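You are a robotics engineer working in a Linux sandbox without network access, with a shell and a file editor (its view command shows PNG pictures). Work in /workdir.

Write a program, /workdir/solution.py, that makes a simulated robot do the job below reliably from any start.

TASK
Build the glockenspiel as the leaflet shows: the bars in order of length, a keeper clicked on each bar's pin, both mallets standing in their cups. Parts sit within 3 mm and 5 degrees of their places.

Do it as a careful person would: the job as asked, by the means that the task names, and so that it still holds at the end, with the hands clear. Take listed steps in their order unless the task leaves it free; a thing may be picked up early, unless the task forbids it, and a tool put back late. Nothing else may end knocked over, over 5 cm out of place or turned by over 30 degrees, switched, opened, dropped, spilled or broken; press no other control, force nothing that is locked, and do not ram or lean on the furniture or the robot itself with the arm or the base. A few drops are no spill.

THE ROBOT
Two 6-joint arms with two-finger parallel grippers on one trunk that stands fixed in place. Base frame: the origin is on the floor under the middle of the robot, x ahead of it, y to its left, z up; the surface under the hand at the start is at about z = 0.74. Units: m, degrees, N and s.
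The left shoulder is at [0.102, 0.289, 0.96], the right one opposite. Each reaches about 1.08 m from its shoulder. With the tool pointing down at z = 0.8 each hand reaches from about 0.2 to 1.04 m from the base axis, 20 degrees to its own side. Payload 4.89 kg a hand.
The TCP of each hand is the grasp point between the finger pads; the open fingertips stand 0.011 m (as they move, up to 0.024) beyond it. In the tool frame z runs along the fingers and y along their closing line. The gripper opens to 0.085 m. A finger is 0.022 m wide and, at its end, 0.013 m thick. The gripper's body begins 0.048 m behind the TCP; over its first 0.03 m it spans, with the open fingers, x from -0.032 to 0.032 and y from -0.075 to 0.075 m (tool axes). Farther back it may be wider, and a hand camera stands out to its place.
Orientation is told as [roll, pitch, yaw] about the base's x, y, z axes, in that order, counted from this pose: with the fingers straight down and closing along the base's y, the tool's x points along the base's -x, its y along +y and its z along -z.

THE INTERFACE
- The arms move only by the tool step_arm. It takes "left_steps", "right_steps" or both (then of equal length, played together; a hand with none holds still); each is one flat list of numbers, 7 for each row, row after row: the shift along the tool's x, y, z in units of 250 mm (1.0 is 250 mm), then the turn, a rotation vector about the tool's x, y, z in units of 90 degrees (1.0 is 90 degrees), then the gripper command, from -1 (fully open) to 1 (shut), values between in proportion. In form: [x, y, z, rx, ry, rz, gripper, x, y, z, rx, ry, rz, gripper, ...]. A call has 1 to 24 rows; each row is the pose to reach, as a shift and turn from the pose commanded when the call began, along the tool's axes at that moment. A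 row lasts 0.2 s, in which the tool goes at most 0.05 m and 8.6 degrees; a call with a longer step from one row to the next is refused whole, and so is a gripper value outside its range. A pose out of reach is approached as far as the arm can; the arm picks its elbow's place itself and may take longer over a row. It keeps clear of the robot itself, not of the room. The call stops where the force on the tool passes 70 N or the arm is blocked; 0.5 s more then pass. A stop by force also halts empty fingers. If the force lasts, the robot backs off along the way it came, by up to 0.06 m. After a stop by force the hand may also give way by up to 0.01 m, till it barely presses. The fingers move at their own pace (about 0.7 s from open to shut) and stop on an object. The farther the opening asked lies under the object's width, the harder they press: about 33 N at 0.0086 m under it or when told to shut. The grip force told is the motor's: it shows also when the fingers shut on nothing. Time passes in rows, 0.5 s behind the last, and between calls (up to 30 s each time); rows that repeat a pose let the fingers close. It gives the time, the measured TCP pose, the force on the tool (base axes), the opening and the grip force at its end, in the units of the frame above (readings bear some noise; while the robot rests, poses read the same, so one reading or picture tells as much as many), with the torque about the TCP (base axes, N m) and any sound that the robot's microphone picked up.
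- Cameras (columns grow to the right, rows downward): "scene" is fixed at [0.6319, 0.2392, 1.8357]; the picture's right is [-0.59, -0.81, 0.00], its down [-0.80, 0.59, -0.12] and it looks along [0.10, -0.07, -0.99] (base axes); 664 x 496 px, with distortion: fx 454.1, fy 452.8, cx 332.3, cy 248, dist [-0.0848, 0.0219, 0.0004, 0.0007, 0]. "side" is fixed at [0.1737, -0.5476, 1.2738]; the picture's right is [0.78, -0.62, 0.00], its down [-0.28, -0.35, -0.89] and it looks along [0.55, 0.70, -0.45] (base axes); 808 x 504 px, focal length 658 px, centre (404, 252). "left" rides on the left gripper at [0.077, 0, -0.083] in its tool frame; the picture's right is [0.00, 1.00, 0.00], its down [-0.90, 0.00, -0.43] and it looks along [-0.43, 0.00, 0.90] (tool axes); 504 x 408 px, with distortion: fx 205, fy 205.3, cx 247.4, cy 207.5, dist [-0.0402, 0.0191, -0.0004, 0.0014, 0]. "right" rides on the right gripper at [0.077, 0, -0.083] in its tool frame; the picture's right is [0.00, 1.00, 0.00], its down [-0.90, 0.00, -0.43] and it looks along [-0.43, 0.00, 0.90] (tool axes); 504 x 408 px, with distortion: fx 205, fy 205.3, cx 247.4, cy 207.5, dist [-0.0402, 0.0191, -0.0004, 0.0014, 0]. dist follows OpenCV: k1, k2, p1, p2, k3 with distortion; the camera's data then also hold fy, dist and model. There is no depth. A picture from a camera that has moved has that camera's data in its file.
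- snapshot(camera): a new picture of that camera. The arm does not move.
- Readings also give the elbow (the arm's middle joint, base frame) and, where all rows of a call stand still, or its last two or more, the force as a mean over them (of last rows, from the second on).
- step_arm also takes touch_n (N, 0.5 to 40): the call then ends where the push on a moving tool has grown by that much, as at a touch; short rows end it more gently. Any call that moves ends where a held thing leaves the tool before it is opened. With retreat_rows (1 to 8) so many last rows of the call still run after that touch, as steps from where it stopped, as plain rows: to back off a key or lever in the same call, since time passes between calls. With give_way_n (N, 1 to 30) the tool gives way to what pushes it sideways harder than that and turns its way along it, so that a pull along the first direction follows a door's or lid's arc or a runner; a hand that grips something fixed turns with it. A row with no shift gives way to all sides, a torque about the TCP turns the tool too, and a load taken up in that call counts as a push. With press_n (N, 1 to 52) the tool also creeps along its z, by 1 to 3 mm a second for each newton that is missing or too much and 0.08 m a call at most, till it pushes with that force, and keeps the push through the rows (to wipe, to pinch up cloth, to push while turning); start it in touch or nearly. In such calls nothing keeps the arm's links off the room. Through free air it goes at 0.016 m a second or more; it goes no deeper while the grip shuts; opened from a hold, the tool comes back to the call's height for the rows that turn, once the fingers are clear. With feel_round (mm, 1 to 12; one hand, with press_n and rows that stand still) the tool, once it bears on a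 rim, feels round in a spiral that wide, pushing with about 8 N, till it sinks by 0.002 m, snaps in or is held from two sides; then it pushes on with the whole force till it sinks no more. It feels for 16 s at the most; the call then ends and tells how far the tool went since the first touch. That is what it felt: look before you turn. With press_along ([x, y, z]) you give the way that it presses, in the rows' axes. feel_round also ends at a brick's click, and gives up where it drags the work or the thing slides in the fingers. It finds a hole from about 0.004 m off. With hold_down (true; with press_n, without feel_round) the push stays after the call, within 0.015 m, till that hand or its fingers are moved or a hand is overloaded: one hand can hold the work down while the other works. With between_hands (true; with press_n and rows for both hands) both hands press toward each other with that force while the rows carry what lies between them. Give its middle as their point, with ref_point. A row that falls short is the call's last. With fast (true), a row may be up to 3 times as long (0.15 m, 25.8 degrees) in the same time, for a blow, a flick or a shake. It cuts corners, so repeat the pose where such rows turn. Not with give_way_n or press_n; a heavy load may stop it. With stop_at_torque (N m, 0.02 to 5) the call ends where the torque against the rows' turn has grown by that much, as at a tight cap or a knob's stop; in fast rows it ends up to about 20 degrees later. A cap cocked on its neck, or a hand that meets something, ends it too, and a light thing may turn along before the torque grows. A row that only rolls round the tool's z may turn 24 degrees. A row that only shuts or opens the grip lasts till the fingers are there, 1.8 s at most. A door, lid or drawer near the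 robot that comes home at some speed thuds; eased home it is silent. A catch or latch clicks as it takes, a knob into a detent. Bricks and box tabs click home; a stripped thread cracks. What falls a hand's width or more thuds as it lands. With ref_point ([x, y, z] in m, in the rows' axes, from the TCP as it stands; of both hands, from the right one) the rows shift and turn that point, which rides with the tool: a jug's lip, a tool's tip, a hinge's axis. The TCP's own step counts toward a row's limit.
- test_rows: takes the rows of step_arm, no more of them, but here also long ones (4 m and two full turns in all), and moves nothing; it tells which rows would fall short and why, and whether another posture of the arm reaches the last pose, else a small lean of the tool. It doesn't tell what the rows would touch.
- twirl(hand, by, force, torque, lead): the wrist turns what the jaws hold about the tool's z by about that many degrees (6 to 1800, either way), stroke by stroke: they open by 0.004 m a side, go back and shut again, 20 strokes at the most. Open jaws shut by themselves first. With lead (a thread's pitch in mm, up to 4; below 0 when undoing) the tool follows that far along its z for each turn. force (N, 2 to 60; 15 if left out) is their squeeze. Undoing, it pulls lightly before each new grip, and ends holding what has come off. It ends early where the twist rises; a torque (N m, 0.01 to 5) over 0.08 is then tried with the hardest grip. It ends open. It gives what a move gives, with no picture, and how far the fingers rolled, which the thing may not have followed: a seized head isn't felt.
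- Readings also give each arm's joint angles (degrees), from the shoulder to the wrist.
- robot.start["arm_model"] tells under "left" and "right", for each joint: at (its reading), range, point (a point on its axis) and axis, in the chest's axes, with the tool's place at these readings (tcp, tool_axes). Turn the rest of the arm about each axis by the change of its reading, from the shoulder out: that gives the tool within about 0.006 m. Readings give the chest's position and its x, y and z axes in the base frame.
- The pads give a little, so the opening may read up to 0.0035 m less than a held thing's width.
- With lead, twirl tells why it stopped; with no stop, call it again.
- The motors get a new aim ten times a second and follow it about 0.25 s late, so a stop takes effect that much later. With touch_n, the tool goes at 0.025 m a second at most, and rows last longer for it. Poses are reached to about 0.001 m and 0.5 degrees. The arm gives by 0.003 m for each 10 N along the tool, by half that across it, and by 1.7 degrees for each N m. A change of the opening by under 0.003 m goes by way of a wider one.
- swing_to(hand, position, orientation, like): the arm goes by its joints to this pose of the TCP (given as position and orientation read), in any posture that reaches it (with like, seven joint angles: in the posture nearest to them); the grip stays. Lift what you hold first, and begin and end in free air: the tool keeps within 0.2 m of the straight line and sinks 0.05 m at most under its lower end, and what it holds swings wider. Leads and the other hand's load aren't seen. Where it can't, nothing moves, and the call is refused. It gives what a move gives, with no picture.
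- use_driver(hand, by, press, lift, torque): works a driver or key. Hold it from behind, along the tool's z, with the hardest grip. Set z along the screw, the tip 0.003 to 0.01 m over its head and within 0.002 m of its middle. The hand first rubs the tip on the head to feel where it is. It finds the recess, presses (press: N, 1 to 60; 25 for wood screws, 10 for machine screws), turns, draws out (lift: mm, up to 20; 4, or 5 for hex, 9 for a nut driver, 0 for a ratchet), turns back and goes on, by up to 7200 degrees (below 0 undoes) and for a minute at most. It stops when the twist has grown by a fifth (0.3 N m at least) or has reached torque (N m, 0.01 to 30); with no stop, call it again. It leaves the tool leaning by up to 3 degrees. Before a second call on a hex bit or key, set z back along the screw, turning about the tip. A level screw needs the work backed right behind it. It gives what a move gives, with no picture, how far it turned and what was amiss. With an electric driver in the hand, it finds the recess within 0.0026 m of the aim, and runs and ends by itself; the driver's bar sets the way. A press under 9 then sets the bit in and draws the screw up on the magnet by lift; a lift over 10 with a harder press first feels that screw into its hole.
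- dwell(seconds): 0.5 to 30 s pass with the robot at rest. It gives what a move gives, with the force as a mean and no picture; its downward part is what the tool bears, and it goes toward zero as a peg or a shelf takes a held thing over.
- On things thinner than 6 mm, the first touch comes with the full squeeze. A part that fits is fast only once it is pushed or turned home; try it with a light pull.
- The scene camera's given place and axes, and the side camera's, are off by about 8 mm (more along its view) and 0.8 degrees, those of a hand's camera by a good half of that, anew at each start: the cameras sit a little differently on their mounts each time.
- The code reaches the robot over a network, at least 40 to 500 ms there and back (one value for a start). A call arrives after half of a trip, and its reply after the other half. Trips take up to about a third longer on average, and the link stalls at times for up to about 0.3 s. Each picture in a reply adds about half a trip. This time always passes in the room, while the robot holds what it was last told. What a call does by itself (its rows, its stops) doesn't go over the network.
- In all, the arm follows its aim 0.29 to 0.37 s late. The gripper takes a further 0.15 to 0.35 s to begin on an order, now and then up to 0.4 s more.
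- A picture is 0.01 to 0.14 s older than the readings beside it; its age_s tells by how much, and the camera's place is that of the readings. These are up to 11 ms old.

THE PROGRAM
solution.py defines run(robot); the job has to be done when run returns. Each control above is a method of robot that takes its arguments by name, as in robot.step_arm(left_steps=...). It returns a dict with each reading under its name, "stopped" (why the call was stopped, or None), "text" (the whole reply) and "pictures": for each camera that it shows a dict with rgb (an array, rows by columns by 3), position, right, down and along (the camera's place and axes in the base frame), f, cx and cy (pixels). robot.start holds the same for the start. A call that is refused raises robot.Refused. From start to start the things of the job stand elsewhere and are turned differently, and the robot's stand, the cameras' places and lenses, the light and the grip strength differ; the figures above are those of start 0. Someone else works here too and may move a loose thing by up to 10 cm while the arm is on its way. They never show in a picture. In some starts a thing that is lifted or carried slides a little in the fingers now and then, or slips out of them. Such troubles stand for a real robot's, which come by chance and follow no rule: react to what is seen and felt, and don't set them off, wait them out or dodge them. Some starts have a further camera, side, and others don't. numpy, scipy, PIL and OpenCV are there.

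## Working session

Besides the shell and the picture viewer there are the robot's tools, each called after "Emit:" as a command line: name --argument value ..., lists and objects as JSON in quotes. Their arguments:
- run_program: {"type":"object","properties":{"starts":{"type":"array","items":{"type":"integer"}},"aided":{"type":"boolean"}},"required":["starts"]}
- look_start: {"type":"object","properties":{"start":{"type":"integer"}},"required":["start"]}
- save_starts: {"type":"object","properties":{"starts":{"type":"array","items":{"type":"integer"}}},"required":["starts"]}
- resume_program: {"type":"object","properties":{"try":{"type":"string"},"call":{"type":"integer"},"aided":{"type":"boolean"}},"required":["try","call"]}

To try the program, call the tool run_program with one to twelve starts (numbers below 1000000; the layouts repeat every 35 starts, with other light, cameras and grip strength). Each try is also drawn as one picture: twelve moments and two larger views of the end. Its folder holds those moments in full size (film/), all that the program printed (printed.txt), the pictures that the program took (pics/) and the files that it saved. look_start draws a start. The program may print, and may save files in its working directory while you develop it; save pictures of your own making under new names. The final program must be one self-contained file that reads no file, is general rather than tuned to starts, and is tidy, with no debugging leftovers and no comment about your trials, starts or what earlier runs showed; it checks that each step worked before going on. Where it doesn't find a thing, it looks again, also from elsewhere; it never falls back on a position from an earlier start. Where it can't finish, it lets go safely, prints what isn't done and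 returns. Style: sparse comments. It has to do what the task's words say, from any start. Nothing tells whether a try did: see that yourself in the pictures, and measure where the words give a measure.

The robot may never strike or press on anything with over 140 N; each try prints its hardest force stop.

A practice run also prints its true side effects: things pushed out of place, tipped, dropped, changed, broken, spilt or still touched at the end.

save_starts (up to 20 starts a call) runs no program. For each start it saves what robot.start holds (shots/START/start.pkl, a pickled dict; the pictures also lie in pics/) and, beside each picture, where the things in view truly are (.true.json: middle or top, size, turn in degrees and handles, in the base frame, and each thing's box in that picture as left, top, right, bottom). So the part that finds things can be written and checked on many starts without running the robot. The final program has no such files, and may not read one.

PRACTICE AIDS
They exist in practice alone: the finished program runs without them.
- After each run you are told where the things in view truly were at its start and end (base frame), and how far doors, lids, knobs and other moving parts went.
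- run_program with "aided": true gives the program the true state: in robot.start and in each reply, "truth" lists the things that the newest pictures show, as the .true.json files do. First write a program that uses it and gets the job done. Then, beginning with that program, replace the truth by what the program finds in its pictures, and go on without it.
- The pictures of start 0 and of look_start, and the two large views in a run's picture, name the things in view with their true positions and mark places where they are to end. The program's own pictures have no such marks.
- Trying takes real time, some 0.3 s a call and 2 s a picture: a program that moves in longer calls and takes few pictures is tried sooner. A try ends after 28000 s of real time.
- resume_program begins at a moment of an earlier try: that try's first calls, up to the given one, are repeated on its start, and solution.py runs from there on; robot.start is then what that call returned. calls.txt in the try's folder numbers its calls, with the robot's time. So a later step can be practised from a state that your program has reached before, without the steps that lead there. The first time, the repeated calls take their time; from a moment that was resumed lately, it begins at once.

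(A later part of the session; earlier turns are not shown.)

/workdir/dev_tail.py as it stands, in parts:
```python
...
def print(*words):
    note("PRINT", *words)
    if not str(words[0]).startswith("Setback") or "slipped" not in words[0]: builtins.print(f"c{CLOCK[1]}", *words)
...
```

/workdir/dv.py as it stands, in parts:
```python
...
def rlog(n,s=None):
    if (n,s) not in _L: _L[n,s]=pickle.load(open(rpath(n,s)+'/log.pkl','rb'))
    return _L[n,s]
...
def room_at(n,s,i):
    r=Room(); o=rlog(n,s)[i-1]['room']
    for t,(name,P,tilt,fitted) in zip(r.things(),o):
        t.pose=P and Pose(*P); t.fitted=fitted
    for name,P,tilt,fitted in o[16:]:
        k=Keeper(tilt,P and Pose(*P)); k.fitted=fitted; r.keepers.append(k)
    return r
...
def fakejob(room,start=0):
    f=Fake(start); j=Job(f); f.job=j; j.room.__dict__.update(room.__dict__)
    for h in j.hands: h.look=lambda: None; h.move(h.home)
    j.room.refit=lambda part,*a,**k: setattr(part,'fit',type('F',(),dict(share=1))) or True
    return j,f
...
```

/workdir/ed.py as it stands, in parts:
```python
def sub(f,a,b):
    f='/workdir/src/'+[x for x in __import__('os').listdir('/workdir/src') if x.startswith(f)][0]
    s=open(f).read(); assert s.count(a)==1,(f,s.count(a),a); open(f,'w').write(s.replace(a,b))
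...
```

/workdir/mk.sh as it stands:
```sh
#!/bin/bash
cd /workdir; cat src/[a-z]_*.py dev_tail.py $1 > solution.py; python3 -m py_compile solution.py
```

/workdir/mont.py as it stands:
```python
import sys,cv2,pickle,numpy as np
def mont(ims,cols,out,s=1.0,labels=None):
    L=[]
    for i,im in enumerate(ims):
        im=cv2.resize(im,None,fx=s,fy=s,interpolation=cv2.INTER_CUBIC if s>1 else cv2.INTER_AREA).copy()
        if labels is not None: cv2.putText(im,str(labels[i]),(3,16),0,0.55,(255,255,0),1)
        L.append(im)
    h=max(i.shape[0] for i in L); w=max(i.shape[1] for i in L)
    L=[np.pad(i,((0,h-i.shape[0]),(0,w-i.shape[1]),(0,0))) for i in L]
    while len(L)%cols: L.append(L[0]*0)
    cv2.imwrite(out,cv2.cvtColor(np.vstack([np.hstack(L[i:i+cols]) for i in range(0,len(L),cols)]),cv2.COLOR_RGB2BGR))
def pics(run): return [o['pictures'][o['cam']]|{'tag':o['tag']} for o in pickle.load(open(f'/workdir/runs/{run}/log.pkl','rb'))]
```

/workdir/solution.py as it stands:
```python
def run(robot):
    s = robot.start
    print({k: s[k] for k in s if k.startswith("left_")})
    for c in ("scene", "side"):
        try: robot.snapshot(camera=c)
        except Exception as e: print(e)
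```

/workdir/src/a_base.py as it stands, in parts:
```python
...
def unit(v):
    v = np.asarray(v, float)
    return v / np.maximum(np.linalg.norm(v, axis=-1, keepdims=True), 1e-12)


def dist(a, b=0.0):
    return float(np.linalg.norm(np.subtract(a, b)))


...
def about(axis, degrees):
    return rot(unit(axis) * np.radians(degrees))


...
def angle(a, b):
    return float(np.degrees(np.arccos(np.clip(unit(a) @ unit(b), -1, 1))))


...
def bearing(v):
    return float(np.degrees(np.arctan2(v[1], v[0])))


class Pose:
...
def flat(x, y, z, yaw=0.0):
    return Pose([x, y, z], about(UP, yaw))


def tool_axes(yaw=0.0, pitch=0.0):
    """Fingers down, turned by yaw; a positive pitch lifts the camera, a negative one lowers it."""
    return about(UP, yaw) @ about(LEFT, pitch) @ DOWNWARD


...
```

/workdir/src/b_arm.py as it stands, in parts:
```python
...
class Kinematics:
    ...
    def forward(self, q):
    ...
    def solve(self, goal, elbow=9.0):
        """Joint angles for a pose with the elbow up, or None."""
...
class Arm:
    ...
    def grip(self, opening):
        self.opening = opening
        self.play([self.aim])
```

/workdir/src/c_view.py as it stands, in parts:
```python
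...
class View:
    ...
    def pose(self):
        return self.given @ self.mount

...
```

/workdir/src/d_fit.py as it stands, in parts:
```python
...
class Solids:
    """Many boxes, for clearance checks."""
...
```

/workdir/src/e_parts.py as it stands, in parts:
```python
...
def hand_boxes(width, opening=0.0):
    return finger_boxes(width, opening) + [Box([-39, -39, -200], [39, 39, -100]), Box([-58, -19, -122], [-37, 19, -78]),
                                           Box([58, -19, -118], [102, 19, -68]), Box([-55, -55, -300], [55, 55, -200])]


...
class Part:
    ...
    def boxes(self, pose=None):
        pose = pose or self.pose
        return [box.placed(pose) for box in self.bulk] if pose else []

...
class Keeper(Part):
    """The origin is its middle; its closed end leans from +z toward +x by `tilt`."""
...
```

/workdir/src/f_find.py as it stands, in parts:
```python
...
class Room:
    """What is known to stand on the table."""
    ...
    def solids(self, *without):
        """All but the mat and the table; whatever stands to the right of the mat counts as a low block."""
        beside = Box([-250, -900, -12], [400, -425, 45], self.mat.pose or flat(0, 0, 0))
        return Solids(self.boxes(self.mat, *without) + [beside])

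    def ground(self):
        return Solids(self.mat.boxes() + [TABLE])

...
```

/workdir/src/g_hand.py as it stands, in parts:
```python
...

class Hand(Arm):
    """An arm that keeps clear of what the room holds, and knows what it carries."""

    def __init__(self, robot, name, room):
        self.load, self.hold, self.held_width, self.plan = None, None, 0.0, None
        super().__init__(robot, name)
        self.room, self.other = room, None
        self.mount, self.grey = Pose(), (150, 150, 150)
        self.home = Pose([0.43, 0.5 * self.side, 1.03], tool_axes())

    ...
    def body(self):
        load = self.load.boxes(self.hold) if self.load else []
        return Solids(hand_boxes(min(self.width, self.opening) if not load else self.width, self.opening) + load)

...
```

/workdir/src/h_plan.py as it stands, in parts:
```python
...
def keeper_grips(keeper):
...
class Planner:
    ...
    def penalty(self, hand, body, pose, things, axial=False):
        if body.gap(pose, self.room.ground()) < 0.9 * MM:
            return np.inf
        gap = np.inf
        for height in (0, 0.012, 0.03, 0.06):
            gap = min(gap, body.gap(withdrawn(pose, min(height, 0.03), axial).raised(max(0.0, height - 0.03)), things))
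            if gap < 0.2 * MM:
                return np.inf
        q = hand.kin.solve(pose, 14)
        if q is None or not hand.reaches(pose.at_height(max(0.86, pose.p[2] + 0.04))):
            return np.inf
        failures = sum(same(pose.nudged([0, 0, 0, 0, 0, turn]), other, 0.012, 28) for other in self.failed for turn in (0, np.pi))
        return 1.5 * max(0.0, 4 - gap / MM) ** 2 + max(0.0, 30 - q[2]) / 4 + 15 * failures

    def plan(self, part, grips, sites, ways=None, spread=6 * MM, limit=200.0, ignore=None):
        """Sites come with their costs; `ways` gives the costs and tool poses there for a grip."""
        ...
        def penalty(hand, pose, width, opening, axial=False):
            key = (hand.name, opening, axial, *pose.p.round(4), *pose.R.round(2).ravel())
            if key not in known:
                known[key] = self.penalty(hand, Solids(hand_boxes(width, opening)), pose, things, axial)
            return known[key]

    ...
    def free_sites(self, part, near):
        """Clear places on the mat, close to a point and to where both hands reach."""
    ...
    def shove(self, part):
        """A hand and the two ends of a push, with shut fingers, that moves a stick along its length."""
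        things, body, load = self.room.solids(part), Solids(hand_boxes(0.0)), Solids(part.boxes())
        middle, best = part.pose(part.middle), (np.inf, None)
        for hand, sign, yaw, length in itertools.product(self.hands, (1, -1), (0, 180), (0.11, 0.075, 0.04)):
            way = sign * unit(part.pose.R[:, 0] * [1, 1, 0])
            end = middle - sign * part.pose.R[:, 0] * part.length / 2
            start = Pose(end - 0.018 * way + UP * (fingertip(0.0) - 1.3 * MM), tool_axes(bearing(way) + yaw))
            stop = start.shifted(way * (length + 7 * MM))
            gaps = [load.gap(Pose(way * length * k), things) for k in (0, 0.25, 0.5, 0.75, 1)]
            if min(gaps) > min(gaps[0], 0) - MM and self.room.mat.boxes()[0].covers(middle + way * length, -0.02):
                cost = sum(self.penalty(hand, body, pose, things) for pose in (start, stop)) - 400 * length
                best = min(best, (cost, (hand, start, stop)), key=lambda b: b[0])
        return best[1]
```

```bash
cd /workdir && cat src/d_fit.py; cat dev_tail.py; cat dv.py; cat sm.py
```

```text
# ---------------------------------------------------------------- fitting shapes to pictures

class Box:
    def __init__(self, low, high, pose=Pose(), scale=MM):
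        self.low, self.high = np.minimum(low, high) * scale, np.maximum(low, high) * scale
        self.pose = pose

    def placed(self, pose):
        return Box(self.low, self.high, pose @ self.pose, 1.0)

    def corners(self):
        return self.pose(list(itertools.product(*zip(self.low, self.high))))

    def distance(self, point):
        local = self.pose.inv()(point)
        return np.linalg.norm(local - np.clip(local, self.low, self.high), axis=-1)

    def covers(self, points, margin=0.0):
        """Which points lie over or under the box."""
        local = self.pose.inv()(points)[..., :2]
        return ((local > self.low[:2] - margin) & (local < self.high[:2] + margin)).all(-1)

    def entry(self, eye, ways):
        """After how many lengths each way from the eye enters the box."""
        origin, ways = self.pose.inv()(eye), ways @ self.pose.R + 1e-9
        a, b = (self.low - origin) / ways, (self.high - origin) / ways
        enter, leave = np.minimum(a, b).max(1), np.maximum(a, b).min(1)
        return np.where((enter < leave) & (leave > 0), enter, np.inf)

    def hides(self, eye, points):
        return self.entry(eye, points - eye) < 1 - MM / np.linalg.norm(points - eye, axis=1)


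class Solids:
    """Many boxes, for clearance checks."""

    def __init__(self, boxes):
        self.middle = np.array([box.pose((box.low + box.high) / 2) for box in boxes])
        self.axes = np.array([box.pose.R.T for box in boxes])
        self.half = np.array([(box.high - box.low) / 2 for box in boxes])
        self.corners = np.vstack([box.corners() for box in boxes])

    def lowest(self, pose):
        return pose(self.corners)[:, 2].min()

    def gap(self, pose, other, far=0.04):
        """The least distance from these boxes, carried to a pose, to the other ones."""
        offset = other.middle - pose(self.middle)[:, None]
        rough = np.abs(np.einsum("jab,ijb->ija", other.axes, offset)) - other.half
        i, j = np.nonzero(rough.max(2) < np.linalg.norm(self.half, axis=1)[:, None] + far)
        A, B = self.axes[i] @ pose.R.T, other.axes[j]
        tests = np.hstack([A, B, unit(np.cross(A[:, :, None], B[:, None]) + 1e-7).reshape(-1, 9, 3)])
        width = lambda axes, half: (np.abs(tests @ axes.transpose(0, 2, 1)) * half[:, None]).sum(2)
        apart = np.abs((tests * offset[i, j][:, None]).sum(2)) - width(A, self.half[i]) - width(B, other.half[j])
        return float(apart.max(1).min(initial=far))


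class Shape:
    """Solids that hide things, and the edges of a part that a picture can show. Sizes in mm."""

    def __init__(self, dark=False, blurred=False):
        self.solids, self.edges, self.rounds = [], [], []
        self.dark, self.blurred = dark, blurred

    def line(self, a, b, out, drop=0.0, n=None):
        """The edge of an upper face; `out` points away from the face, `drop` is the wall under it."""
        a, b = np.array(a, float), np.array(b, float)
        n = n or int(np.clip(dist(a, b) / 3, 4, 26))
        trim = 1.8 / dist(a, b)
        for s in np.linspace(trim, 1 - trim, n):
            self.edges.append([*(a + s * (b - a)) * MM, *unit(b - a), *out, 0, 0, -drop * MM])
        return self

    def block(self, x0, x1, y0, y1, z0, z1, sides="xXyY"):
        self.solids.append(Box([x0, y0, z0], [x1, y1, z1]))
        lines = {"x": ([x0, y0, z1], [x0, y1, z1], [-1, 0, 0]), "X": ([x1, y0, z1], [x1, y1, z1], [1, 0, 0]),
                 "y": ([x0, y0, z1], [x1, y0, z1], [0, -1, 0]), "Y": ([x0, y1, z1], [x1, y1, z1], [0, 1, 0])}
        for side in sides:
            self.line(*lines[side], drop=z1 - z0)
        return self

    def ring(self, x, y, z, radius, n=16):
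        for t in np.arange(n) * 2 * np.pi / n:
            c, s = np.cos(t), np.sin(t)
            self.edges.append([(x + radius * c) * MM, (y + radius * s) * MM, z * MM, -s, c, 0, c, s, 0, 0, 0, 0])
        return self

    def rod(self, a, b, radius, n):
        """The two sides of a round rod."""
        a, b = np.array(a, float) * MM, np.array(b, float) * MM

        def outline(eye):
            axis, centres = unit(b - a), np.linspace(a, b, n)
            toward = (eye - a) - axis * ((eye - a) @ axis)
            k = min(radius * MM / dist(toward), 0.9)
            outs = [k * unit(toward) + s * np.sqrt(1 - k * k) * unit(np.cross(axis, toward)) for s in (1, -1)]
            return np.vstack([np.c_[centres + radius * MM * out, np.tile([*axis, *out, 0, 0, 0], (n, 1))] for out in outs])
        self.rounds.append(outline)
        return self

    def ball(self, centre, radius, toward=(0, 0, 1), spread=180, n=20):
        """The outline of a ball, within `spread` degrees of a direction."""
        centre = np.array(centre, float) * MM

        def outline(eye):
            w = unit(eye - centre)
            u = unit(np.cross(w, np.cross(toward, w) + 1e-9))
            t = np.radians(spread) * ((np.arange(n) + 0.5) / n * 2 - 1)[:, None]
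            radial, k = u * np.cos(t) + np.cross(w, u) * np.sin(t), radius * MM / dist(eye, centre)
            out = k * w + np.sqrt(1 - k * k) * radial
            return np.c_[centre + radius * MM * out, np.cross(w, radial), out, np.zeros((n, 3))]
        self.rounds.append(outline)
        return self

    def hull(self, points, n):
        """The outline of the convex body round these points."""
        points = np.array(points, float) * MM
        middle = points.mean(0)

        def outline(eye):
            w = unit(middle - eye)
            u = unit(np.cross(w, [0.6, 0.8, 0.01]))
            rays = points - eye
            seen = rays @ np.c_[u, np.cross(w, u)] / (rays @ w)[:, None]
            order = cv2.convexHull(np.float32(1000 * seen), returnPoints=False)[:, 0]
            order = np.r_[order, order[0]]
            way = np.r_[0, np.cumsum(np.linalg.norm(np.diff(seen[order], axis=0), axis=1))]
            at = (np.arange(n) + 0.5) / n * way[-1]
            k = np.searchsorted(way, at) - 1
            side = points[order[k + 1]] - points[order[k]]
            P = points[order[k]] + side * ((at - way[k]) / (way[k + 1] - way[k]))[:, None]
            out = unit(np.cross(side, P - eye))
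            return np.c_[P, unit(side), out * np.sign((out * (P - middle)).sum(1))[:, None], np.zeros((n, 3))]
        self.rounds.append(outline)
        return self

    def cuboid(self, box):
        """The edges of that face of a box which shows most."""
        half, middle, axes = (box.high - box.low) / 2, (box.high + box.low) / 2, np.eye(3)

        def outline(eye):
            k, rows = np.argmax(np.abs(eye - middle) / half), []
            face = np.sign(eye - middle)[k] * half[k] * axes[k]
            for (i, j), s in itertools.product(itertools.permutations({0, 1, 2} - {k}), (1, -1)):
                t = np.linspace(-1, 1, int(np.clip(half[j] / MM, 3, 26)))[:, None] * (half[j] - 1.8 * MM)
                points = middle + face + s * half[i] * axes[i] + t * axes[j]
                rows.append(np.c_[points, np.tile([*axes[j], *(s * axes[i]), *(-2 * face)], (len(t), 1))])
            return np.vstack(rows)
        self.rounds.append(outline)
        self.solids.append(box)
        return self

    def include(self, other, pose):
        def outline(eye):
            return other.outline(pose.inv()(eye)) @ np.kron(np.eye(4), pose.R.T) + np.r_[pose.p, np.zeros(9)]
        self.rounds.append(outline)
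        self.solids += [box.placed(pose) for box in other.solids]
        return self

    def outline(self, eye):
        """Rows of point, tangent, outward direction and the way down the wall."""
        return np.vstack([np.reshape(self.edges, (-1, 12))] + [make(eye) for make in self.rounds])


class Match:
    """Where one picture shows the edges of a shape that lies near a pose."""

    def __init__(self, view, shape, pose, reach, hiding=()):
        self.view = view
        local = view.pose.inv() @ pose
        eye = local.inv().p
        rows = shape.outline(eye)
        P, tangent, out, drop = rows[:, :3], rows[:, 3:6], rows[:, 6:9], rows[:, 9:]
        pixel = view.pixels(local(P))
        along = unit(view.pixels(local(P + 0.2 * MM * tangent)) - pixel)
        normal = along[:, ::-1] * [1, -1]
        normal *= np.sign(((view.pixels(local(P + 0.2 * MM * out)) - pixel) * normal).sum(1) + 1e-12)[:, None]
        wall = ((view.pixels(local(P + drop)) - pixel) * normal).sum(1)
        narrow = (wall > 0.6) & (wall < 3.5)
        keep = view.shows(pixel) & (local(P)[:, 2] > 0.03) & (shape.blurred | ~narrow)
        keep &= ~drop.any(1) | ((unit(P - eye) * unit(drop)).sum(1) > 0.2)
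        for box in shape.solids:
            keep &= ~box.hides(eye, P)
        both = pose(np.vstack([P, P + 2 * MM * out]))
        for box in hiding:
            keep &= ~box.hides(view.pose.p, both).reshape(2, -1).any(0)
        self.index = np.flatnonzero(keep)
        self.points, self.normal, pixel, along = P[keep], normal[keep], pixel[keep], along[keep]
        brighter = np.where(narrow & (wall > 1.3), -1, shape.dark)[keep]
        self.offset, self.strength = self.search(pixel, along, reach, brighter)
        self.target = (pixel * self.normal).sum(1) + self.offset
        self.weight = np.clip(self.strength / 0.08, 0, 1) * (self.strength > 0.025)

    def search(self, pixel, along, reach, brighter):
        """The nearest strong edges; `brighter` is 1 or -1 where their outer side is known to be brighter or darker."""
        if not len(pixel):
            return np.zeros(0), np.zeros(0)
        t = np.arange(-reach - 1.5, reach + 1.51, 0.5)
        line = pixel[:, None] + t[None, :, None] * self.normal[:, None]
        profile = sum(self.view.colours(line + s * along[:, None]) for s in (-0.8, 0, 0.8)) / 3
        step, t = profile[:, 3:] - profile[:, :-3], t[3:] - 0.75
        mean = unit(profile[:, 3:] + profile[:, :-3] + 20)
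        shade = (step * mean).sum(-1)
        change = np.sqrt(shade ** 2 + 4 * np.maximum((step ** 2).sum(-1) - shade ** 2, 0))
        change = np.where(brighter[:, None] == 0, change, np.maximum(brighter[:, None] * shade, 0))
        peak = (change[:, 1:-1] >= change[:, :-2]) & (change[:, 1:-1] >= change[:, 2:])
        score = peak * np.sqrt(change[:, 1:-1]) * np.exp(-0.7 * (t[1:-1] / reach) ** 2)
        row, i = np.arange(len(pixel)), score.argmax(1) + 1
        a, b, c = change[row, i - 1], change[row, i], change[row, i + 1]
        shift = np.clip(0.25 * (c - a) / np.maximum(2 * b - a - c, 1e-6), -0.3, 0.3)
        level = np.linalg.norm(profile[row, i + 1], axis=-1) + 50
        return t[i] + shift, (b - 0.5 * change.min(1)) / level * peak[row, i - 1]

    def errors(self, pose, mount=None):
        camera = self.view.given @ (mount or self.view.mount)
        return (self.view.pixels((camera.inv() @ pose)(self.points)) * self.normal).sum(1) - self.target


def robust_solve(errors, weights, spread, scale, x=None):
    """Least squares without the outliers; x stays within about `spread` of zero. Gives x and its doubt."""
    free, doubt = np.flatnonzero(spread), np.zeros(len(spread))
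    x, prior = np.zeros(len(spread)) if x is None else x.copy(), 1 / spread[free] ** 2
    for i in range(4):
        e = errors(x)
        if i % 2 == 0:
            J = np.column_stack([(errors(x + 1e-5 * (np.arange(len(x)) == k)) - e) / 1e-5 for k in free])
        w = weights / (1 + (e / (scale * (2.0 if i == 0 else 1.0))) ** 2) ** 2
        H = J.T @ (J * w[:, None]) + np.diag(prior)
        x[free] -= np.linalg.solve(H, J.T @ (w * e) + prior * x[free])
    doubt[free] = np.sqrt(np.diag(np.linalg.inv(H)))
    return x, doubt


def freedom(x=0.0, y=0.0, z=0.0, rx=0.0, ry=0.0, rz=0.0):
    return np.r_[np.array([x, y, z]) * MM, np.radians([rx, ry, rz])]


LYING = freedom(x=10, y=10, rz=6)
LOOSE = freedom(10, 10, 10, 12, 8, 6)
NARROW, WIDE = (3, 2, 1.5), (6, 3, 2, 1.5)  # how far edges are sought, in pixels, round by round


class Fit:
    """The pose of a shape in some pictures, and the share of its edges that were found."""

    def __init__(self, shape, start, views, spread=LYING, reaches=WIDE, hiding=(), pivot=None):
        pivot = pivot or flat(*start.p, start.yaw)
        x, rest = np.zeros(6), pivot.inv() @ start
        for reach in reaches:
            matches = [Match(view, shape, pivot.nudged(x) @ rest, reach, hiding) for view in views]
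            weights = np.concatenate([m.weight for m in matches])

            def errors(step):
                pose = pivot.nudged(step) @ rest
                return np.concatenate([m.errors(pose) for m in matches])
            x, self.doubt = robust_solve(errors, weights, spread, 0.35 * reach, x)
        left = errors(x)
        self.pose, self.change, self.count = pivot.nudged(x) @ rest, x, len(left)
        self.share = float((weights * (np.abs(left) < 0.7)).sum() / (len(left) + 3))
        self.closeness = float((weights / (1 + (left / 0.4) ** 2)).sum() / (len(left) + 3))


def best_fit(shape, starts, views, spread, hiding=(), searches=(NARROW, WIDE)):
    fits = [Fit(shape, start, views, spread, reaches, hiding) for start in starts for reaches in searches]
    return max(fits, key=lambda fit: fit.closeness)




# ---- development only
import pickle, traceback, builtins
np.set_printoptions(suppress=True, precision=2, linewidth=200)
Pose.__repr__ = lambda P: f"<{(P.p*1e3).round(1)} {Rotation.from_matrix(P.R if P.R[2,2]>0 else P.R@DOWNWARD).as_euler('ZYX',degrees=True).round(1)}{'' if P.R[2,2]>0 else 'v'}>"
LOG, LINES, CLOCK, STATES, JOB = [], [], [0, 0], {}, []
def _fmt(w):
    if isinstance(w, (float, np.floating)): return f"{w:.4g}"
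    if isinstance(w, (list, tuple)): return "[" + " ".join(map(_fmt, w)) + "]"
    return str(w)
_P = lambda P: P and (P.p.tolist(), P.R.tolist())
def _state(j):
    r = j.room
    return dict(things=[(t.name, _P(t.pose), getattr(t, "tilt", None), bool(t.fitted), bool(t.astray)) for t in r.things()],
        racks=[(b.low.tolist(), b.high.tolist(), _P(b.pose)) for b in r.racks], pinned=[k and r.keepers.index(k) for k in j.pinned],
        hands=[(_P(h.mount), [float(g) for g in h.grey], h.bias.tolist(), float(h.opening)) for h in j.hands])
def note(*words):
    LINES.append(f"c{CLOCK[1]} t{CLOCK[0]:.0f} v{len(LOG)} " + " ".join(map(_fmt, words)))
    if not any(h.load for h in JOB[0].hands): STATES[CLOCK[1]] = _state(JOB[0])
def print(*words):
    note("PRINT", *words)
    if not str(words[0]).startswith("Setback") or "slipped" not in words[0]: builtins.print(f"c{CLOCK[1]}", *words)
class Spy:
    def __init__(self, robot): self.robot, self.start = robot, robot.start
    def __getattr__(self, name):
        def call(**k):
            r = getattr(self.robot, name)(**k); CLOCK[1] += 1; CLOCK[0] = r.get("t", CLOCK[0]); self.last = r
            if r.get("stopped") and "touch_n" not in k and "press_n" not in k: LINES.append(f"c{CLOCK[1]} STOP " + r["stopped"][:90])
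            for l in r["text"].splitlines():
                if l.startswith("heard"): LINES.append(f"c{CLOCK[1]} " + l)
            return r
        return call
_look, _init = Hand.look, Job.__init__
def look(self):
    v = _look(self); r = self.robot.last; p = dict(r["pictures"][self.name])
    p["rgb"] = cv2.imencode(".png", np.asarray(p["rgb"], np.uint8))[1]
    LOG.append(dict(cam=self.name, picture=p, tool=(self.pose.p, self.pose.R, self.width), mount=(self.mount.p, self.mount.R), grey=self.grey, truth=r.get("truth"),
                    room=[(t.name, t.pose and (t.pose.p, t.pose.R), getattr(t, "tilt", None), t.fitted) for t in self.room.things()],
                    hold=self.load and (self.load.name, self.hold.p, self.hold.R), call=CLOCK[1]))
    return v
def init(self, robot): _init(self, robot); JOB.append(self)
Hand.look, Job.__init__ = look, init
def restore(j, s):
    r = j.room; Q = lambda P: P and Pose(*P)
    r.keepers = [Keeper(t[2], None) for t in s["things"][16:]]
    for t, (_, P, tilt, fitted, astray) in zip(r.things(), s["things"]): t.pose, t.fitted, t.astray = Q(P), fitted, astray
    r.racks = [Box(a, b, Q(P), 1.0) for a, b, P in s["racks"]]
    j.pinned[:] = [None if k is None else r.keepers[k] for k in s["pinned"]]
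    for h, (M, grey, bias, opening) in zip(j.hands, s["hands"]):
        h.mount, h.grey, h.bias, h.opening = Q(M), grey, np.array(bias), opening
        h.pose = h.aim = h.pose.shifted(h.bias)
RESUME = None
_run = run
def run(robot):
    spy = Spy(robot)
    if RESUME:
        spy.start = {**RESUME["start"], **robot.start}; CLOCK[1] = RESUME["call"]
        Job.survey = lambda j: restore(j, RESUME["state"])
    try: _run(spy)
    except Exception: builtins.print(traceback.format_exc()[-900:])
    pickle.dump(LOG, open("log.pkl", "wb")); open("notes.txt", "w").write("\n".join(LINES) + "\n")
    start = {k: spy.start[k] for k in ("arm_model", "chest position", "chest axes")}
    pickle.dump((start, STATES), open("states.pkl", "wb"))
import pickle,sys,glob,time
for f in sorted(glob.glob('/workdir/src/[a-z]_*.py')): exec(compile(open(f).read(),f,'exec'))
from mont import mont
np.set_printoptions(suppress=True,precision=4,linewidth=170)
def load(run): return pickle.load(open(f'/workdir/runs/{run}/log.pkl','rb'))
def ps(P): return f"{(P.p*1e3).round(1)} yaw {P.yaw:.2f} tilt {P.tilt:.1f}"
def views(L,cam,mount=Pose(),grey=None):
    V=[]
    for o in L:
        if o['cam']!=cam: continue
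        v=View(o['pictures'][cam],mount,tool=Pose(*o['tool'][:2]),fingers=finger_boxes(o['tool'][2])); v.tag=o['tag']; V.append(v)
    g=mat_grey(V[:4]) if grey is None else grey
    for v in V: v.grey=np.float32(g)
    return V
def orth(v,O,ex,ey,nx,ny,res):
    a,b=np.meshgrid((np.arange(nx)-nx//2)*res,(np.arange(ny)-ny//2)*res)
    P=np.array(O)+a[...,None]*np.array(ex)+b[...,None]*np.array(ey)
    uv=v.project(P).astype(np.float32)
    return np.clip(cv2.remap(v.rgb,uv,None,cv2.INTER_CUBIC),0,255).astype(np.uint8)
def draw(v,items,s=3,box=None,hiding=(),gamma=0.8):
    im=cv2.resize(np.clip(255*(v.rgb/255)**gamma,0,255).astype(np.uint8),None,fx=s,fy=s,interpolation=cv2.INTER_CUBIC)
    for shape,pose in items:
        m=Match(v,shape,pose,2,hiding)
        for p,e,w in zip(v.project(pose(m.points)),m.offset,m.weight):
            c=(0,255,0) if abs(e)<0.7 and w>0.3 else (255,0,255)
            cv2.circle(im,tuple(int(round(a)) for a in (p+0.5)*s-0.5),1,c,-1)
    if box is not None: im=im[max(0,int(box[1]*s)):int(box[3]*s),max(0,int(box[0]*s)):int(box[2]*s)]
    return im
S12=[0,1,3,8,10,16,18,27,28,32,33,34]
def cviews(s,cam):
    p,R,g=pickle.load(open('/workdir/my/M12.pkl','rb'))[s,cam]; return views(load(f'011_start{s}'),cam,Pose(p,R),g)
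SLIDE=LYING
Pose.__repr__ = lambda P: f"<{(P.p*1e3).round(1)} {Rotation.from_matrix(P.R if P.R[2,2]>0 else P.R@DOWNWARD).as_euler('ZYX',degrees=True).round(1)}>"
def rpath(n,s=None): return sorted(glob.glob(f'/workdir/runs/{n:03d}_start{"*" if s is None else s}'))[0]
_L={}
def rlog(n,s=None):
    if (n,s) not in _L: _L[n,s]=pickle.load(open(rpath(n,s)+'/log.pkl','rb'))
    return _L[n,s]
def V(n,s,i):
    """i as in the notes: the picture just taken is v{i}"""
    L=rlog(n,s); o=L[i-1]; last=[e for e in L if e['cam']==o['cam']][-1]
    p=dict(o['picture']); p['rgb']=cv2.imdecode(p['rgb'],1)
    v=View(p,Pose(*last['mount']),last['grey'],Pose(*o['tool'][:2]),finger_boxes(o['tool'][2])); v.log=o; return v
def room_at(n,s,i):
    r=Room(); o=rlog(n,s)[i-1]['room']
    for t,(name,P,tilt,fitted) in zip(r.things(),o):
        t.pose=P and Pose(*P); t.fitted=fitted
    for name,P,tilt,fitted in o[16:]:
        k=Keeper(tilt,P and Pose(*P)); k.fitted=fitted; r.keepers.append(k)
    return r
def crop(v,p,half=22,s=5,gamma=0.6,gain=1.0):
    u=v.project(np.array(p,float)); im=cv2.getRectSubPix(v.rgb,(2*half,2*half),tuple(map(float,u)))
    return cv2.resize(np.uint8(np.clip(255*(gain*im/255)**gamma,0,255)),None,fx=s,fy=s,interpolation=cv2.INTER_CUBIC)
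def img(v,gamma=0.85): return np.uint8(np.clip(255*(v.rgb/255)**gamma,0,255))
class Fake:
    """ideal kinematic robot without pictures"""
    def __init__(s,start=0):
        s.start=pickle.load(open(f'/workdir/shots/{start}/start.pkl','rb')); s.r=dict(s.start); s.rows=[]; s.t=0
    def step_arm(s,**k):
        for h in s.job.hands:
            st=k.get(h.name+'_steps')
            if not st: continue
            st=np.reshape(st,(-1,7)); P=[h.aim@Pose(r[:3]*0.25,rot(r[3:6]*np.pi/2)) for r in st]
            for a,b in zip([h.aim]+P,P): assert dist(a.p,b.p)<0.05 and a.turn_to(b)<8.6,(a,b)
            s.rows+=P; s.t+=0.2*len(P)+0.7; p=P[-1]; q=h.kin.solve(p,3); assert q is not None,p
            s.r.update({h.name+'_position':p.p-h.bias,h.name+'_orientation':Rotation.from_matrix(p.R@DOWNWARD).as_euler('xyz',degrees=True),h.name+'_joint angles':np.insert(q,2,0),
                h.name+'_gripper_width':max(h.opening,h.plan.grip.width if h.plan else 0),'stopped':None,'text':'snap'})
        return s.r
def fakejob(room,start=0):
    f=Fake(start); j=Job(f); f.job=j; j.room.__dict__.update(room.__dict__)
    for h in j.hands: h.look=lambda: None; h.move(h.home)
    j.room.refit=lambda part,*a,**k: setattr(part,'fit',type('F',(),dict(share=1))) or True
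    return j,f
def note(*w): print('  ',*[round(x,3) if isinstance(x,float) else x for x in w])
def old_room(n,s,i):
    r=room_at(n,s,17)
    if n<17:
        r.note_racks(); racks=r.racks; r=room_at(n,s,i); r.racks=racks
        for rail in r.rails: rail.pose=rail.turned(rail.pose,90)
    return r
def state_room(n,s,c):
    start,S=pickle.load(open(rpath(n,s)+'/states.pkl','rb')); st=S[max(k for k in S if k<=c)]; r=Room(); Q=lambda P: P and Pose(*P)
    r.keepers=[Keeper(t[2],None) for t in st['things'][16:]]
    for t,(_,P,tilt,fitted,astray) in zip(r.things(),st['things']): t.pose,t.fitted,t.astray=Q(P),fitted,astray
    r.racks=[Box(a,b,Q(P),1.0) for a,b,P in st['racks']]; return r
"""sm.py run [start]: anomalies of a run"""
import sys,glob,re
n=int(sys.argv[1])
for d in sorted(glob.glob(f'runs/{n:03d}_start{sys.argv[2] if len(sys.argv)>2 else "*"}')):
    print('=====',d)
    try: L=open(d+'/notes.txt').read().splitlines()
    except Exception: print('no notes'); continue
    step=''
    for l in L:
        w=l.split(); k=w[3] if len(w)>3 and w[1][0]=='t' else w[1]
        if k=='state': step=''.join(w[4:]); continue
        num=lambda i: float(w[i].strip('[]'))
        show=k in('PRINT','STOP','found','felt','survey','stage','lay','shove','pivoted','heard:','odd') and 'heard: snap' not in l
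        if k=='lowered' and w[4]=='again': show=True
        if k=='frame' and num(4)<0.5: show=True
        if k=='held' and w[4]=='True': show=True
        if k=='keeper' and (w[4]=='False' or num(-1)<0.7): show=True
        if k=='confirm' and float(re.search(r' (0\.\d+|0|1) ',l[20:]).group(1))<0.62: show=True
        if k=='mallet' and (num(5)<0.6 or num(6)>0.8): show=True
        if show: print(step[:4]+step[-3:],l[:170])
```

```bash
cd /workdir && cat ed.py; cat > t11.py <<'EOF'
from dv import *
j,f=fakejob(Room(),0)
for h in j.hands:
    print(h.name,h.kin.points[0], h.kin.limits.tolist())
    for yaw,pitch in ((0,0),(0,45),(60,45),(-60,45),(0,61)):
        P=Pose([0.8,0.1*h.side,0.8],tool_axes(yaw,pitch))
        q=h.kin.solve(P)
        if q is None: print('none',yaw,pitch); continue
        T,p,a=h.kin.forward(q)
        c=P([0,0,-0.24]); print(yaw,pitch,P.R[:,2].round(2),'c',c.round(3),'P3-c',(p[3]-c).round(3),'P4-c',(p[4]-c).round(3),'a3',a[3].round(2),'a4',a[4].round(2))
EOF
python3 t11.py; head -c 1500 runs/022_start8/calls.txt
```

```text
def sub(f,a,b):
    f='/workdir/src/'+[x for x in __import__('os').listdir('/workdir/src') if x.startswith(f)][0]
    s=open(f).read(); assert s.count(a)==1,(f,s.count(a),a); open(f,'w').write(s.replace(a,b))
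def cut(f,a,b,new):
    """replace from a up to (not including) b"""
    f='/workdir/src/'+[x for x in __import__('os').listdir('/workdir/src') if x.startswith(f)][0]
    s=open(f).read(); assert s.count(a)==1,(f,s.count(a),a); i=s.index(a); j=s.index(b,i+1) if b else len(s); open(f,'w').write(s[:i]+new+s[j:])
right [ 0.06   -0.42    0.9598] [[-170.0, 170.0], [-95.0, 112.0], [2.0, 164.0], [-66.0, 273.0], [-170.0, 170.0], [-175.0, 175.0]]
0 0 [ 0.  0. -1.] c [ 0.8  -0.1   1.04] P3-c [-0.067 -0.147  0.002] P4-c [-0.097 -0.024  0.002] a3 [ 0.24 -0.97 -0.  ] a4 [-0.97 -0.24  0.  ]
none 0 45
none 60 45
-60 45 [-0.35  0.61 -0.71] c [ 0.885 -0.247  0.97 ] P3-c [-0.084 -0.132  0.043] P4-c [-0.09  -0.005  0.043] a3 [ 0.05 -1.    0.  ] a4 [-0.91 -0.04  0.42]
none 0 61
left [0.0604 0.42   0.9598] [[-170.0, 170.0], [-95.0, 112.0], [2.0, 164.0], [-66.0, 273.0], [-170.0, 170.0], [-175.0, 175.0]]
0 0 [ 0.  0. -1.] c [0.8  0.1  1.04] P3-c [-0.067  0.147  0.002] P4-c [-0.097  0.024  0.002] a3 [-0.24 -0.97  0.  ] a4 [ 0.97 -0.24  0.  ]
none 0 45
60 45 [-0.35 -0.61 -0.71] c [0.885 0.247 0.97 ] P3-c [-0.084  0.132  0.043] P4-c [-0.09   0.005  0.043] a3 [-0.05 -1.    0.  ] a4 [ 0.91 -0.04 -0.42]
none -60 45
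none 0 61
1 2.8 s step_arm
2 5.3 s step_arm
3 5.5 s snapshot
4 8.0 s step_arm
5 8.2 s snapshot
6 11.1 s step_arm
7 11.4 s snapshot
8 13.8 s step_arm
9 14.1 s snapshot
10 21.3 s step_arm
11 21.5 s snapshot
12 24.9 s step_arm
13 25.1 s snapshot
14 28.9 s step_arm
15 29.1 s snapshot
16 34.9 s step_arm
17 36.5 s step_arm
18 36.7 s snapshot
19 52.2 s step_arm
20 55.6 s step_arm
21 55.8 s snapshot
22 58.3 s step_arm
23 58.5 s snapshot
24 61.3 s step_arm
25 61.5 s snapshot
26 64.0 s step_arm
27 64.2 s snapshot
28 68.7 s step_arm
29 69.0 s snapshot
30 72.0 s step_arm
31 72.2 s snapshot
32 77.2 s step_arm
33 77.5 s snapshot
34 80.9 s step_arm
35 81.2 s snapshot
36 100.2 s step_arm
37 102.4 s step_arm
38 102.7 s snapshot
39 104.4 s step_arm
40 106.0 s step_arm
41 107.6 s step_arm
42 109.0 s step_arm
43 112.2 s step_arm
44 112.5 s snapshot
45 114.0 s step_arm
46 116.5 s step_arm
47 117.9 s step_arm
48 119.5 s step_arm
49 124.6 s step_arm
50 124.8 s snapshot
51 130.6 s step_arm
52 130.9 s snapshot
53 132.3 s step_arm
54 134.0 s step_arm
55 135.6 s step_arm
56 137.1 s step_arm
57 141.5 s step_arm
58 141.8 s snapshot
59 143.2 s step_arm
60 144.3 s step_arm
61 146.2 s step_arm
62 147.5 s step_arm
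63 148.9 s step_arm
64 150.5 s step_arm
65 155.5 s step_arm
66 155.8 s snapshot
67 158.4 s step_arm
68 158.7 s snapshot
69 161.0 s step_arm
70 161.3 s snapshot
71 166.2 s step_arm
72 166.4 s snapshot
73 167.8 s step_arm
74 169.5 s step_arm
75 171.1 s step_arm
76 172.5 s step_arm
77 178.4 s step_arm
78 179.5 
```

```bash
cd /workdir && python3 - <<'EOF'
from ed import *
sub('g_hand','''class Hand(Arm):
    """An arm that keeps clear''','''class Body(Solids):
    """A hand's boxes and its wrist, which stands out toward the shoulder and hangs low when the tool leans that way."""

    def __init__(self, arm, boxes):
        super().__init__(boxes)
        self.shoulder, self.side = arm.kin.points[0], arm.side
        self.housings = Solids([Box([-175, -42, -42], [45, 42, 42]), Box([-145, 0, -45], [-55, 190 * arm.side, 45])])

    def wrist(self, pose):
        centre = pose([0, 0, -0.24])
        out = (centre - self.shoulder)[:2]
        across = about(UP, bearing(out) + self.side * np.degrees(0.135 / dist(out))) @ LEFT
        along = unit(np.cross(pose.R[:, 2], across))
        return Pose(centre, np.c_[along, across, np.cross(along, across)])

    def gap(self, pose, other, far=0.04):
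        return min(super().gap(pose, other, far), self.housings.gap(self.wrist(pose), other, far))

    def lowest(self, pose):
        return min(super().lowest(pose), self.housings.lowest(self.wrist(pose)))


class Hand(Arm):
    """An arm that keeps clear''')
sub('g_hand','''        return Solids(hand_boxes(min(self.width, self.opening) if not load else self.width, self.opening) + load)''',
'''        return Body(self, hand_boxes(self.width if load else min(self.width, self.opening), self.opening) + load)''')
sub('h_plan','''        if body.gap(pose, self.room.ground()) < 0.9 * MM:''','''        if body.gap(pose, self.room.ground()) < 0.9 * MM or body.lowest(pose) < TABLE_Z:''')
sub('h_plan','''self.penalty(hand, Solids(hand_boxes(width, opening)), pose, things, axial)''','''self.penalty(hand, Body(hand, hand_boxes(width, opening)), pose, things, axial)''')
sub('h_plan','''        things, body, load = self.room.solids(part), Solids(hand_boxes(0.0)), Solids(part.boxes())''','''        things, load = self.room.solids(part), Solids(part.boxes())''')
sub('h_plan','''                cost = sum(self.penalty(hand, body, pose, things) for pose in (start, stop)) - 400 * length''','''                body = Body(hand, hand_boxes(0.0))
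                cost = sum(self.penalty(hand, body, pose, things) for pose in (start, stop)) - 400 * length''')
EOF
cat > t11.py <<'EOF'
from dv import *
j,f=fakejob(Room(),0)
H={h.name:h for h in j.hands}
for n,s in ((22,8),(22,0),(22,2),(22,7),(21,32),(21,27),(21,34)):
    L=rlog(n,s); out=[]
    for i,o in enumerate(L):
        if i<20: continue
        h=H[o['cam']]; P=Pose(*o['tool'][:2]); b=Body(h,hand_boxes(0.02)); W=b.wrist(P)
        r=room_at(n,s,i+1)
        g=b.housings.gap(W,r.solids(),0.2); lo=b.housings.lowest(W)
        out.append((g,lo,i,o['cam'],angle(P.R[:,2],-UP)))
    out.sort(); print(n,s,[(round(a,3),round(b,3),c,d[0],round(e)) for a,b,c,d,e in out[:4]], round(min(o[1] for o in out),3))
EOF
python3 t11.py; cat t8b.py
```

```text
22 8 [(0.095, np.float64(0.927), 70, 'l', 20), (0.103, np.float64(0.929), 80, 'l', 20), (0.104, np.float64(0.841), 85, 'r', 52), (0.107, np.float64(0.926), 72, 'l', 20)] 0.841
22 0 [(0.077, np.float64(0.976), 98, 'l', 10), (0.077, np.float64(0.992), 90, 'l', 0), (0.083, np.float64(0.977), 89, 'l', 10), (0.085, np.float64(0.927), 96, 'l', 20)] 0.869
22 2 [(0.106, np.float64(0.968), 92, 'l', 10), (0.112, np.float64(0.922), 88, 'l', 30), (0.114, np.float64(0.964), 82, 'l', 10), (0.115, np.float64(0.931), 81, 'l', 21)] 0.868
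22 7 [(0.092, np.float64(0.934), 75, 'l', 20), (0.094, np.float64(0.928), 74, 'l', 19), (0.103, np.float64(0.84), 89, 'r', 52), (0.105, np.float64(0.929), 82, 'l', 20)] 0.84
21 32 [(0.079, np.float64(0.99), 77, 'l', 0), (0.087, np.float64(0.899), 79, 'l', 35), (0.088, np.float64(0.971), 76, 'l', 10), (0.088, np.float64(0.974), 75, 'l', 10)] 0.869
21 27 [(0.071, np.float64(0.978), 70, 'l', 10), (0.073, np.float64(0.935), 86, 'l', 20), (0.093, np.float64(0.965), 84, 'l', 18), (0.107, np.float64(0.964), 72, 'l', 10)] 0.872
21 34 [(0.062, np.float64(0.879), 105, 'l', 32), (0.068, np.float64(0.817), 91, 'l', 45), (0.105, np.float64(0.875), 90, 'l', 33), (0.11, np.float64(0.927), 107, 'l', 20)] 0.817
from dv import *
import multiprocessing as mp
r=room_at(22,8,70); j,f=fakejob(r,8); r=j.room; r.keepers[:]=[k for k in r.keepers if k.fitted]
F=r.frame.pose; M=r.mat.pose
def job(a):
    x,y,tilt,yaw=a; k=Keeper(tilt,None); top=r.surface(np.array([x,y,0]))
    z=MAT_Z if r.mat.boxes()[0].covers(np.array([x,y,0])) else TABLE_Z
    k.pose=flat(x,y,z+k.height,yaw)
    if Solids(k.boxes()).gap(Pose(UP*MM),Solids(r.boxes()))<0: return '#'
    G=sorted(keeper_grips(k),key=lambda g:g.cost); th=r.solids()
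    for g in G:
        body=Solids(hand_boxes(g.width,g.opening))
        if any(j.planner.penalty(h,body,k.pose@g.tool,th,g.axial)<99 for h in j.hands[::-1]): return 'a' if g.axial else '.' if g.cost<10 else 'o'
    return 'X'
with mp.Pool(2) as P:
  for name,pts in (('back of frame',[[F([x,y,0])[:2] for x in np.arange(0.074,0.1,0.005)] for y in (0.15,0.115,0.05,-0.05,-0.12)]),
    ('front of frame',[[F([-x,y,0])[:2] for x in np.arange(0.074,0.1,0.005)] for y in (0.115,-0.05)]),
    ('gap',[[M([x,y,0])[:2] for y in np.arange(0.374,0.40,0.005)] for x in (-0.08,0.03,0.12)])):
    print(name)
    for row in pts: print('  ',*[''.join(P.map(job,[(*p,tilt,yaw) for p in row])) for tilt,yaw in ((0,0),(90,0),(90,45),(90,90))],flush=True)
```

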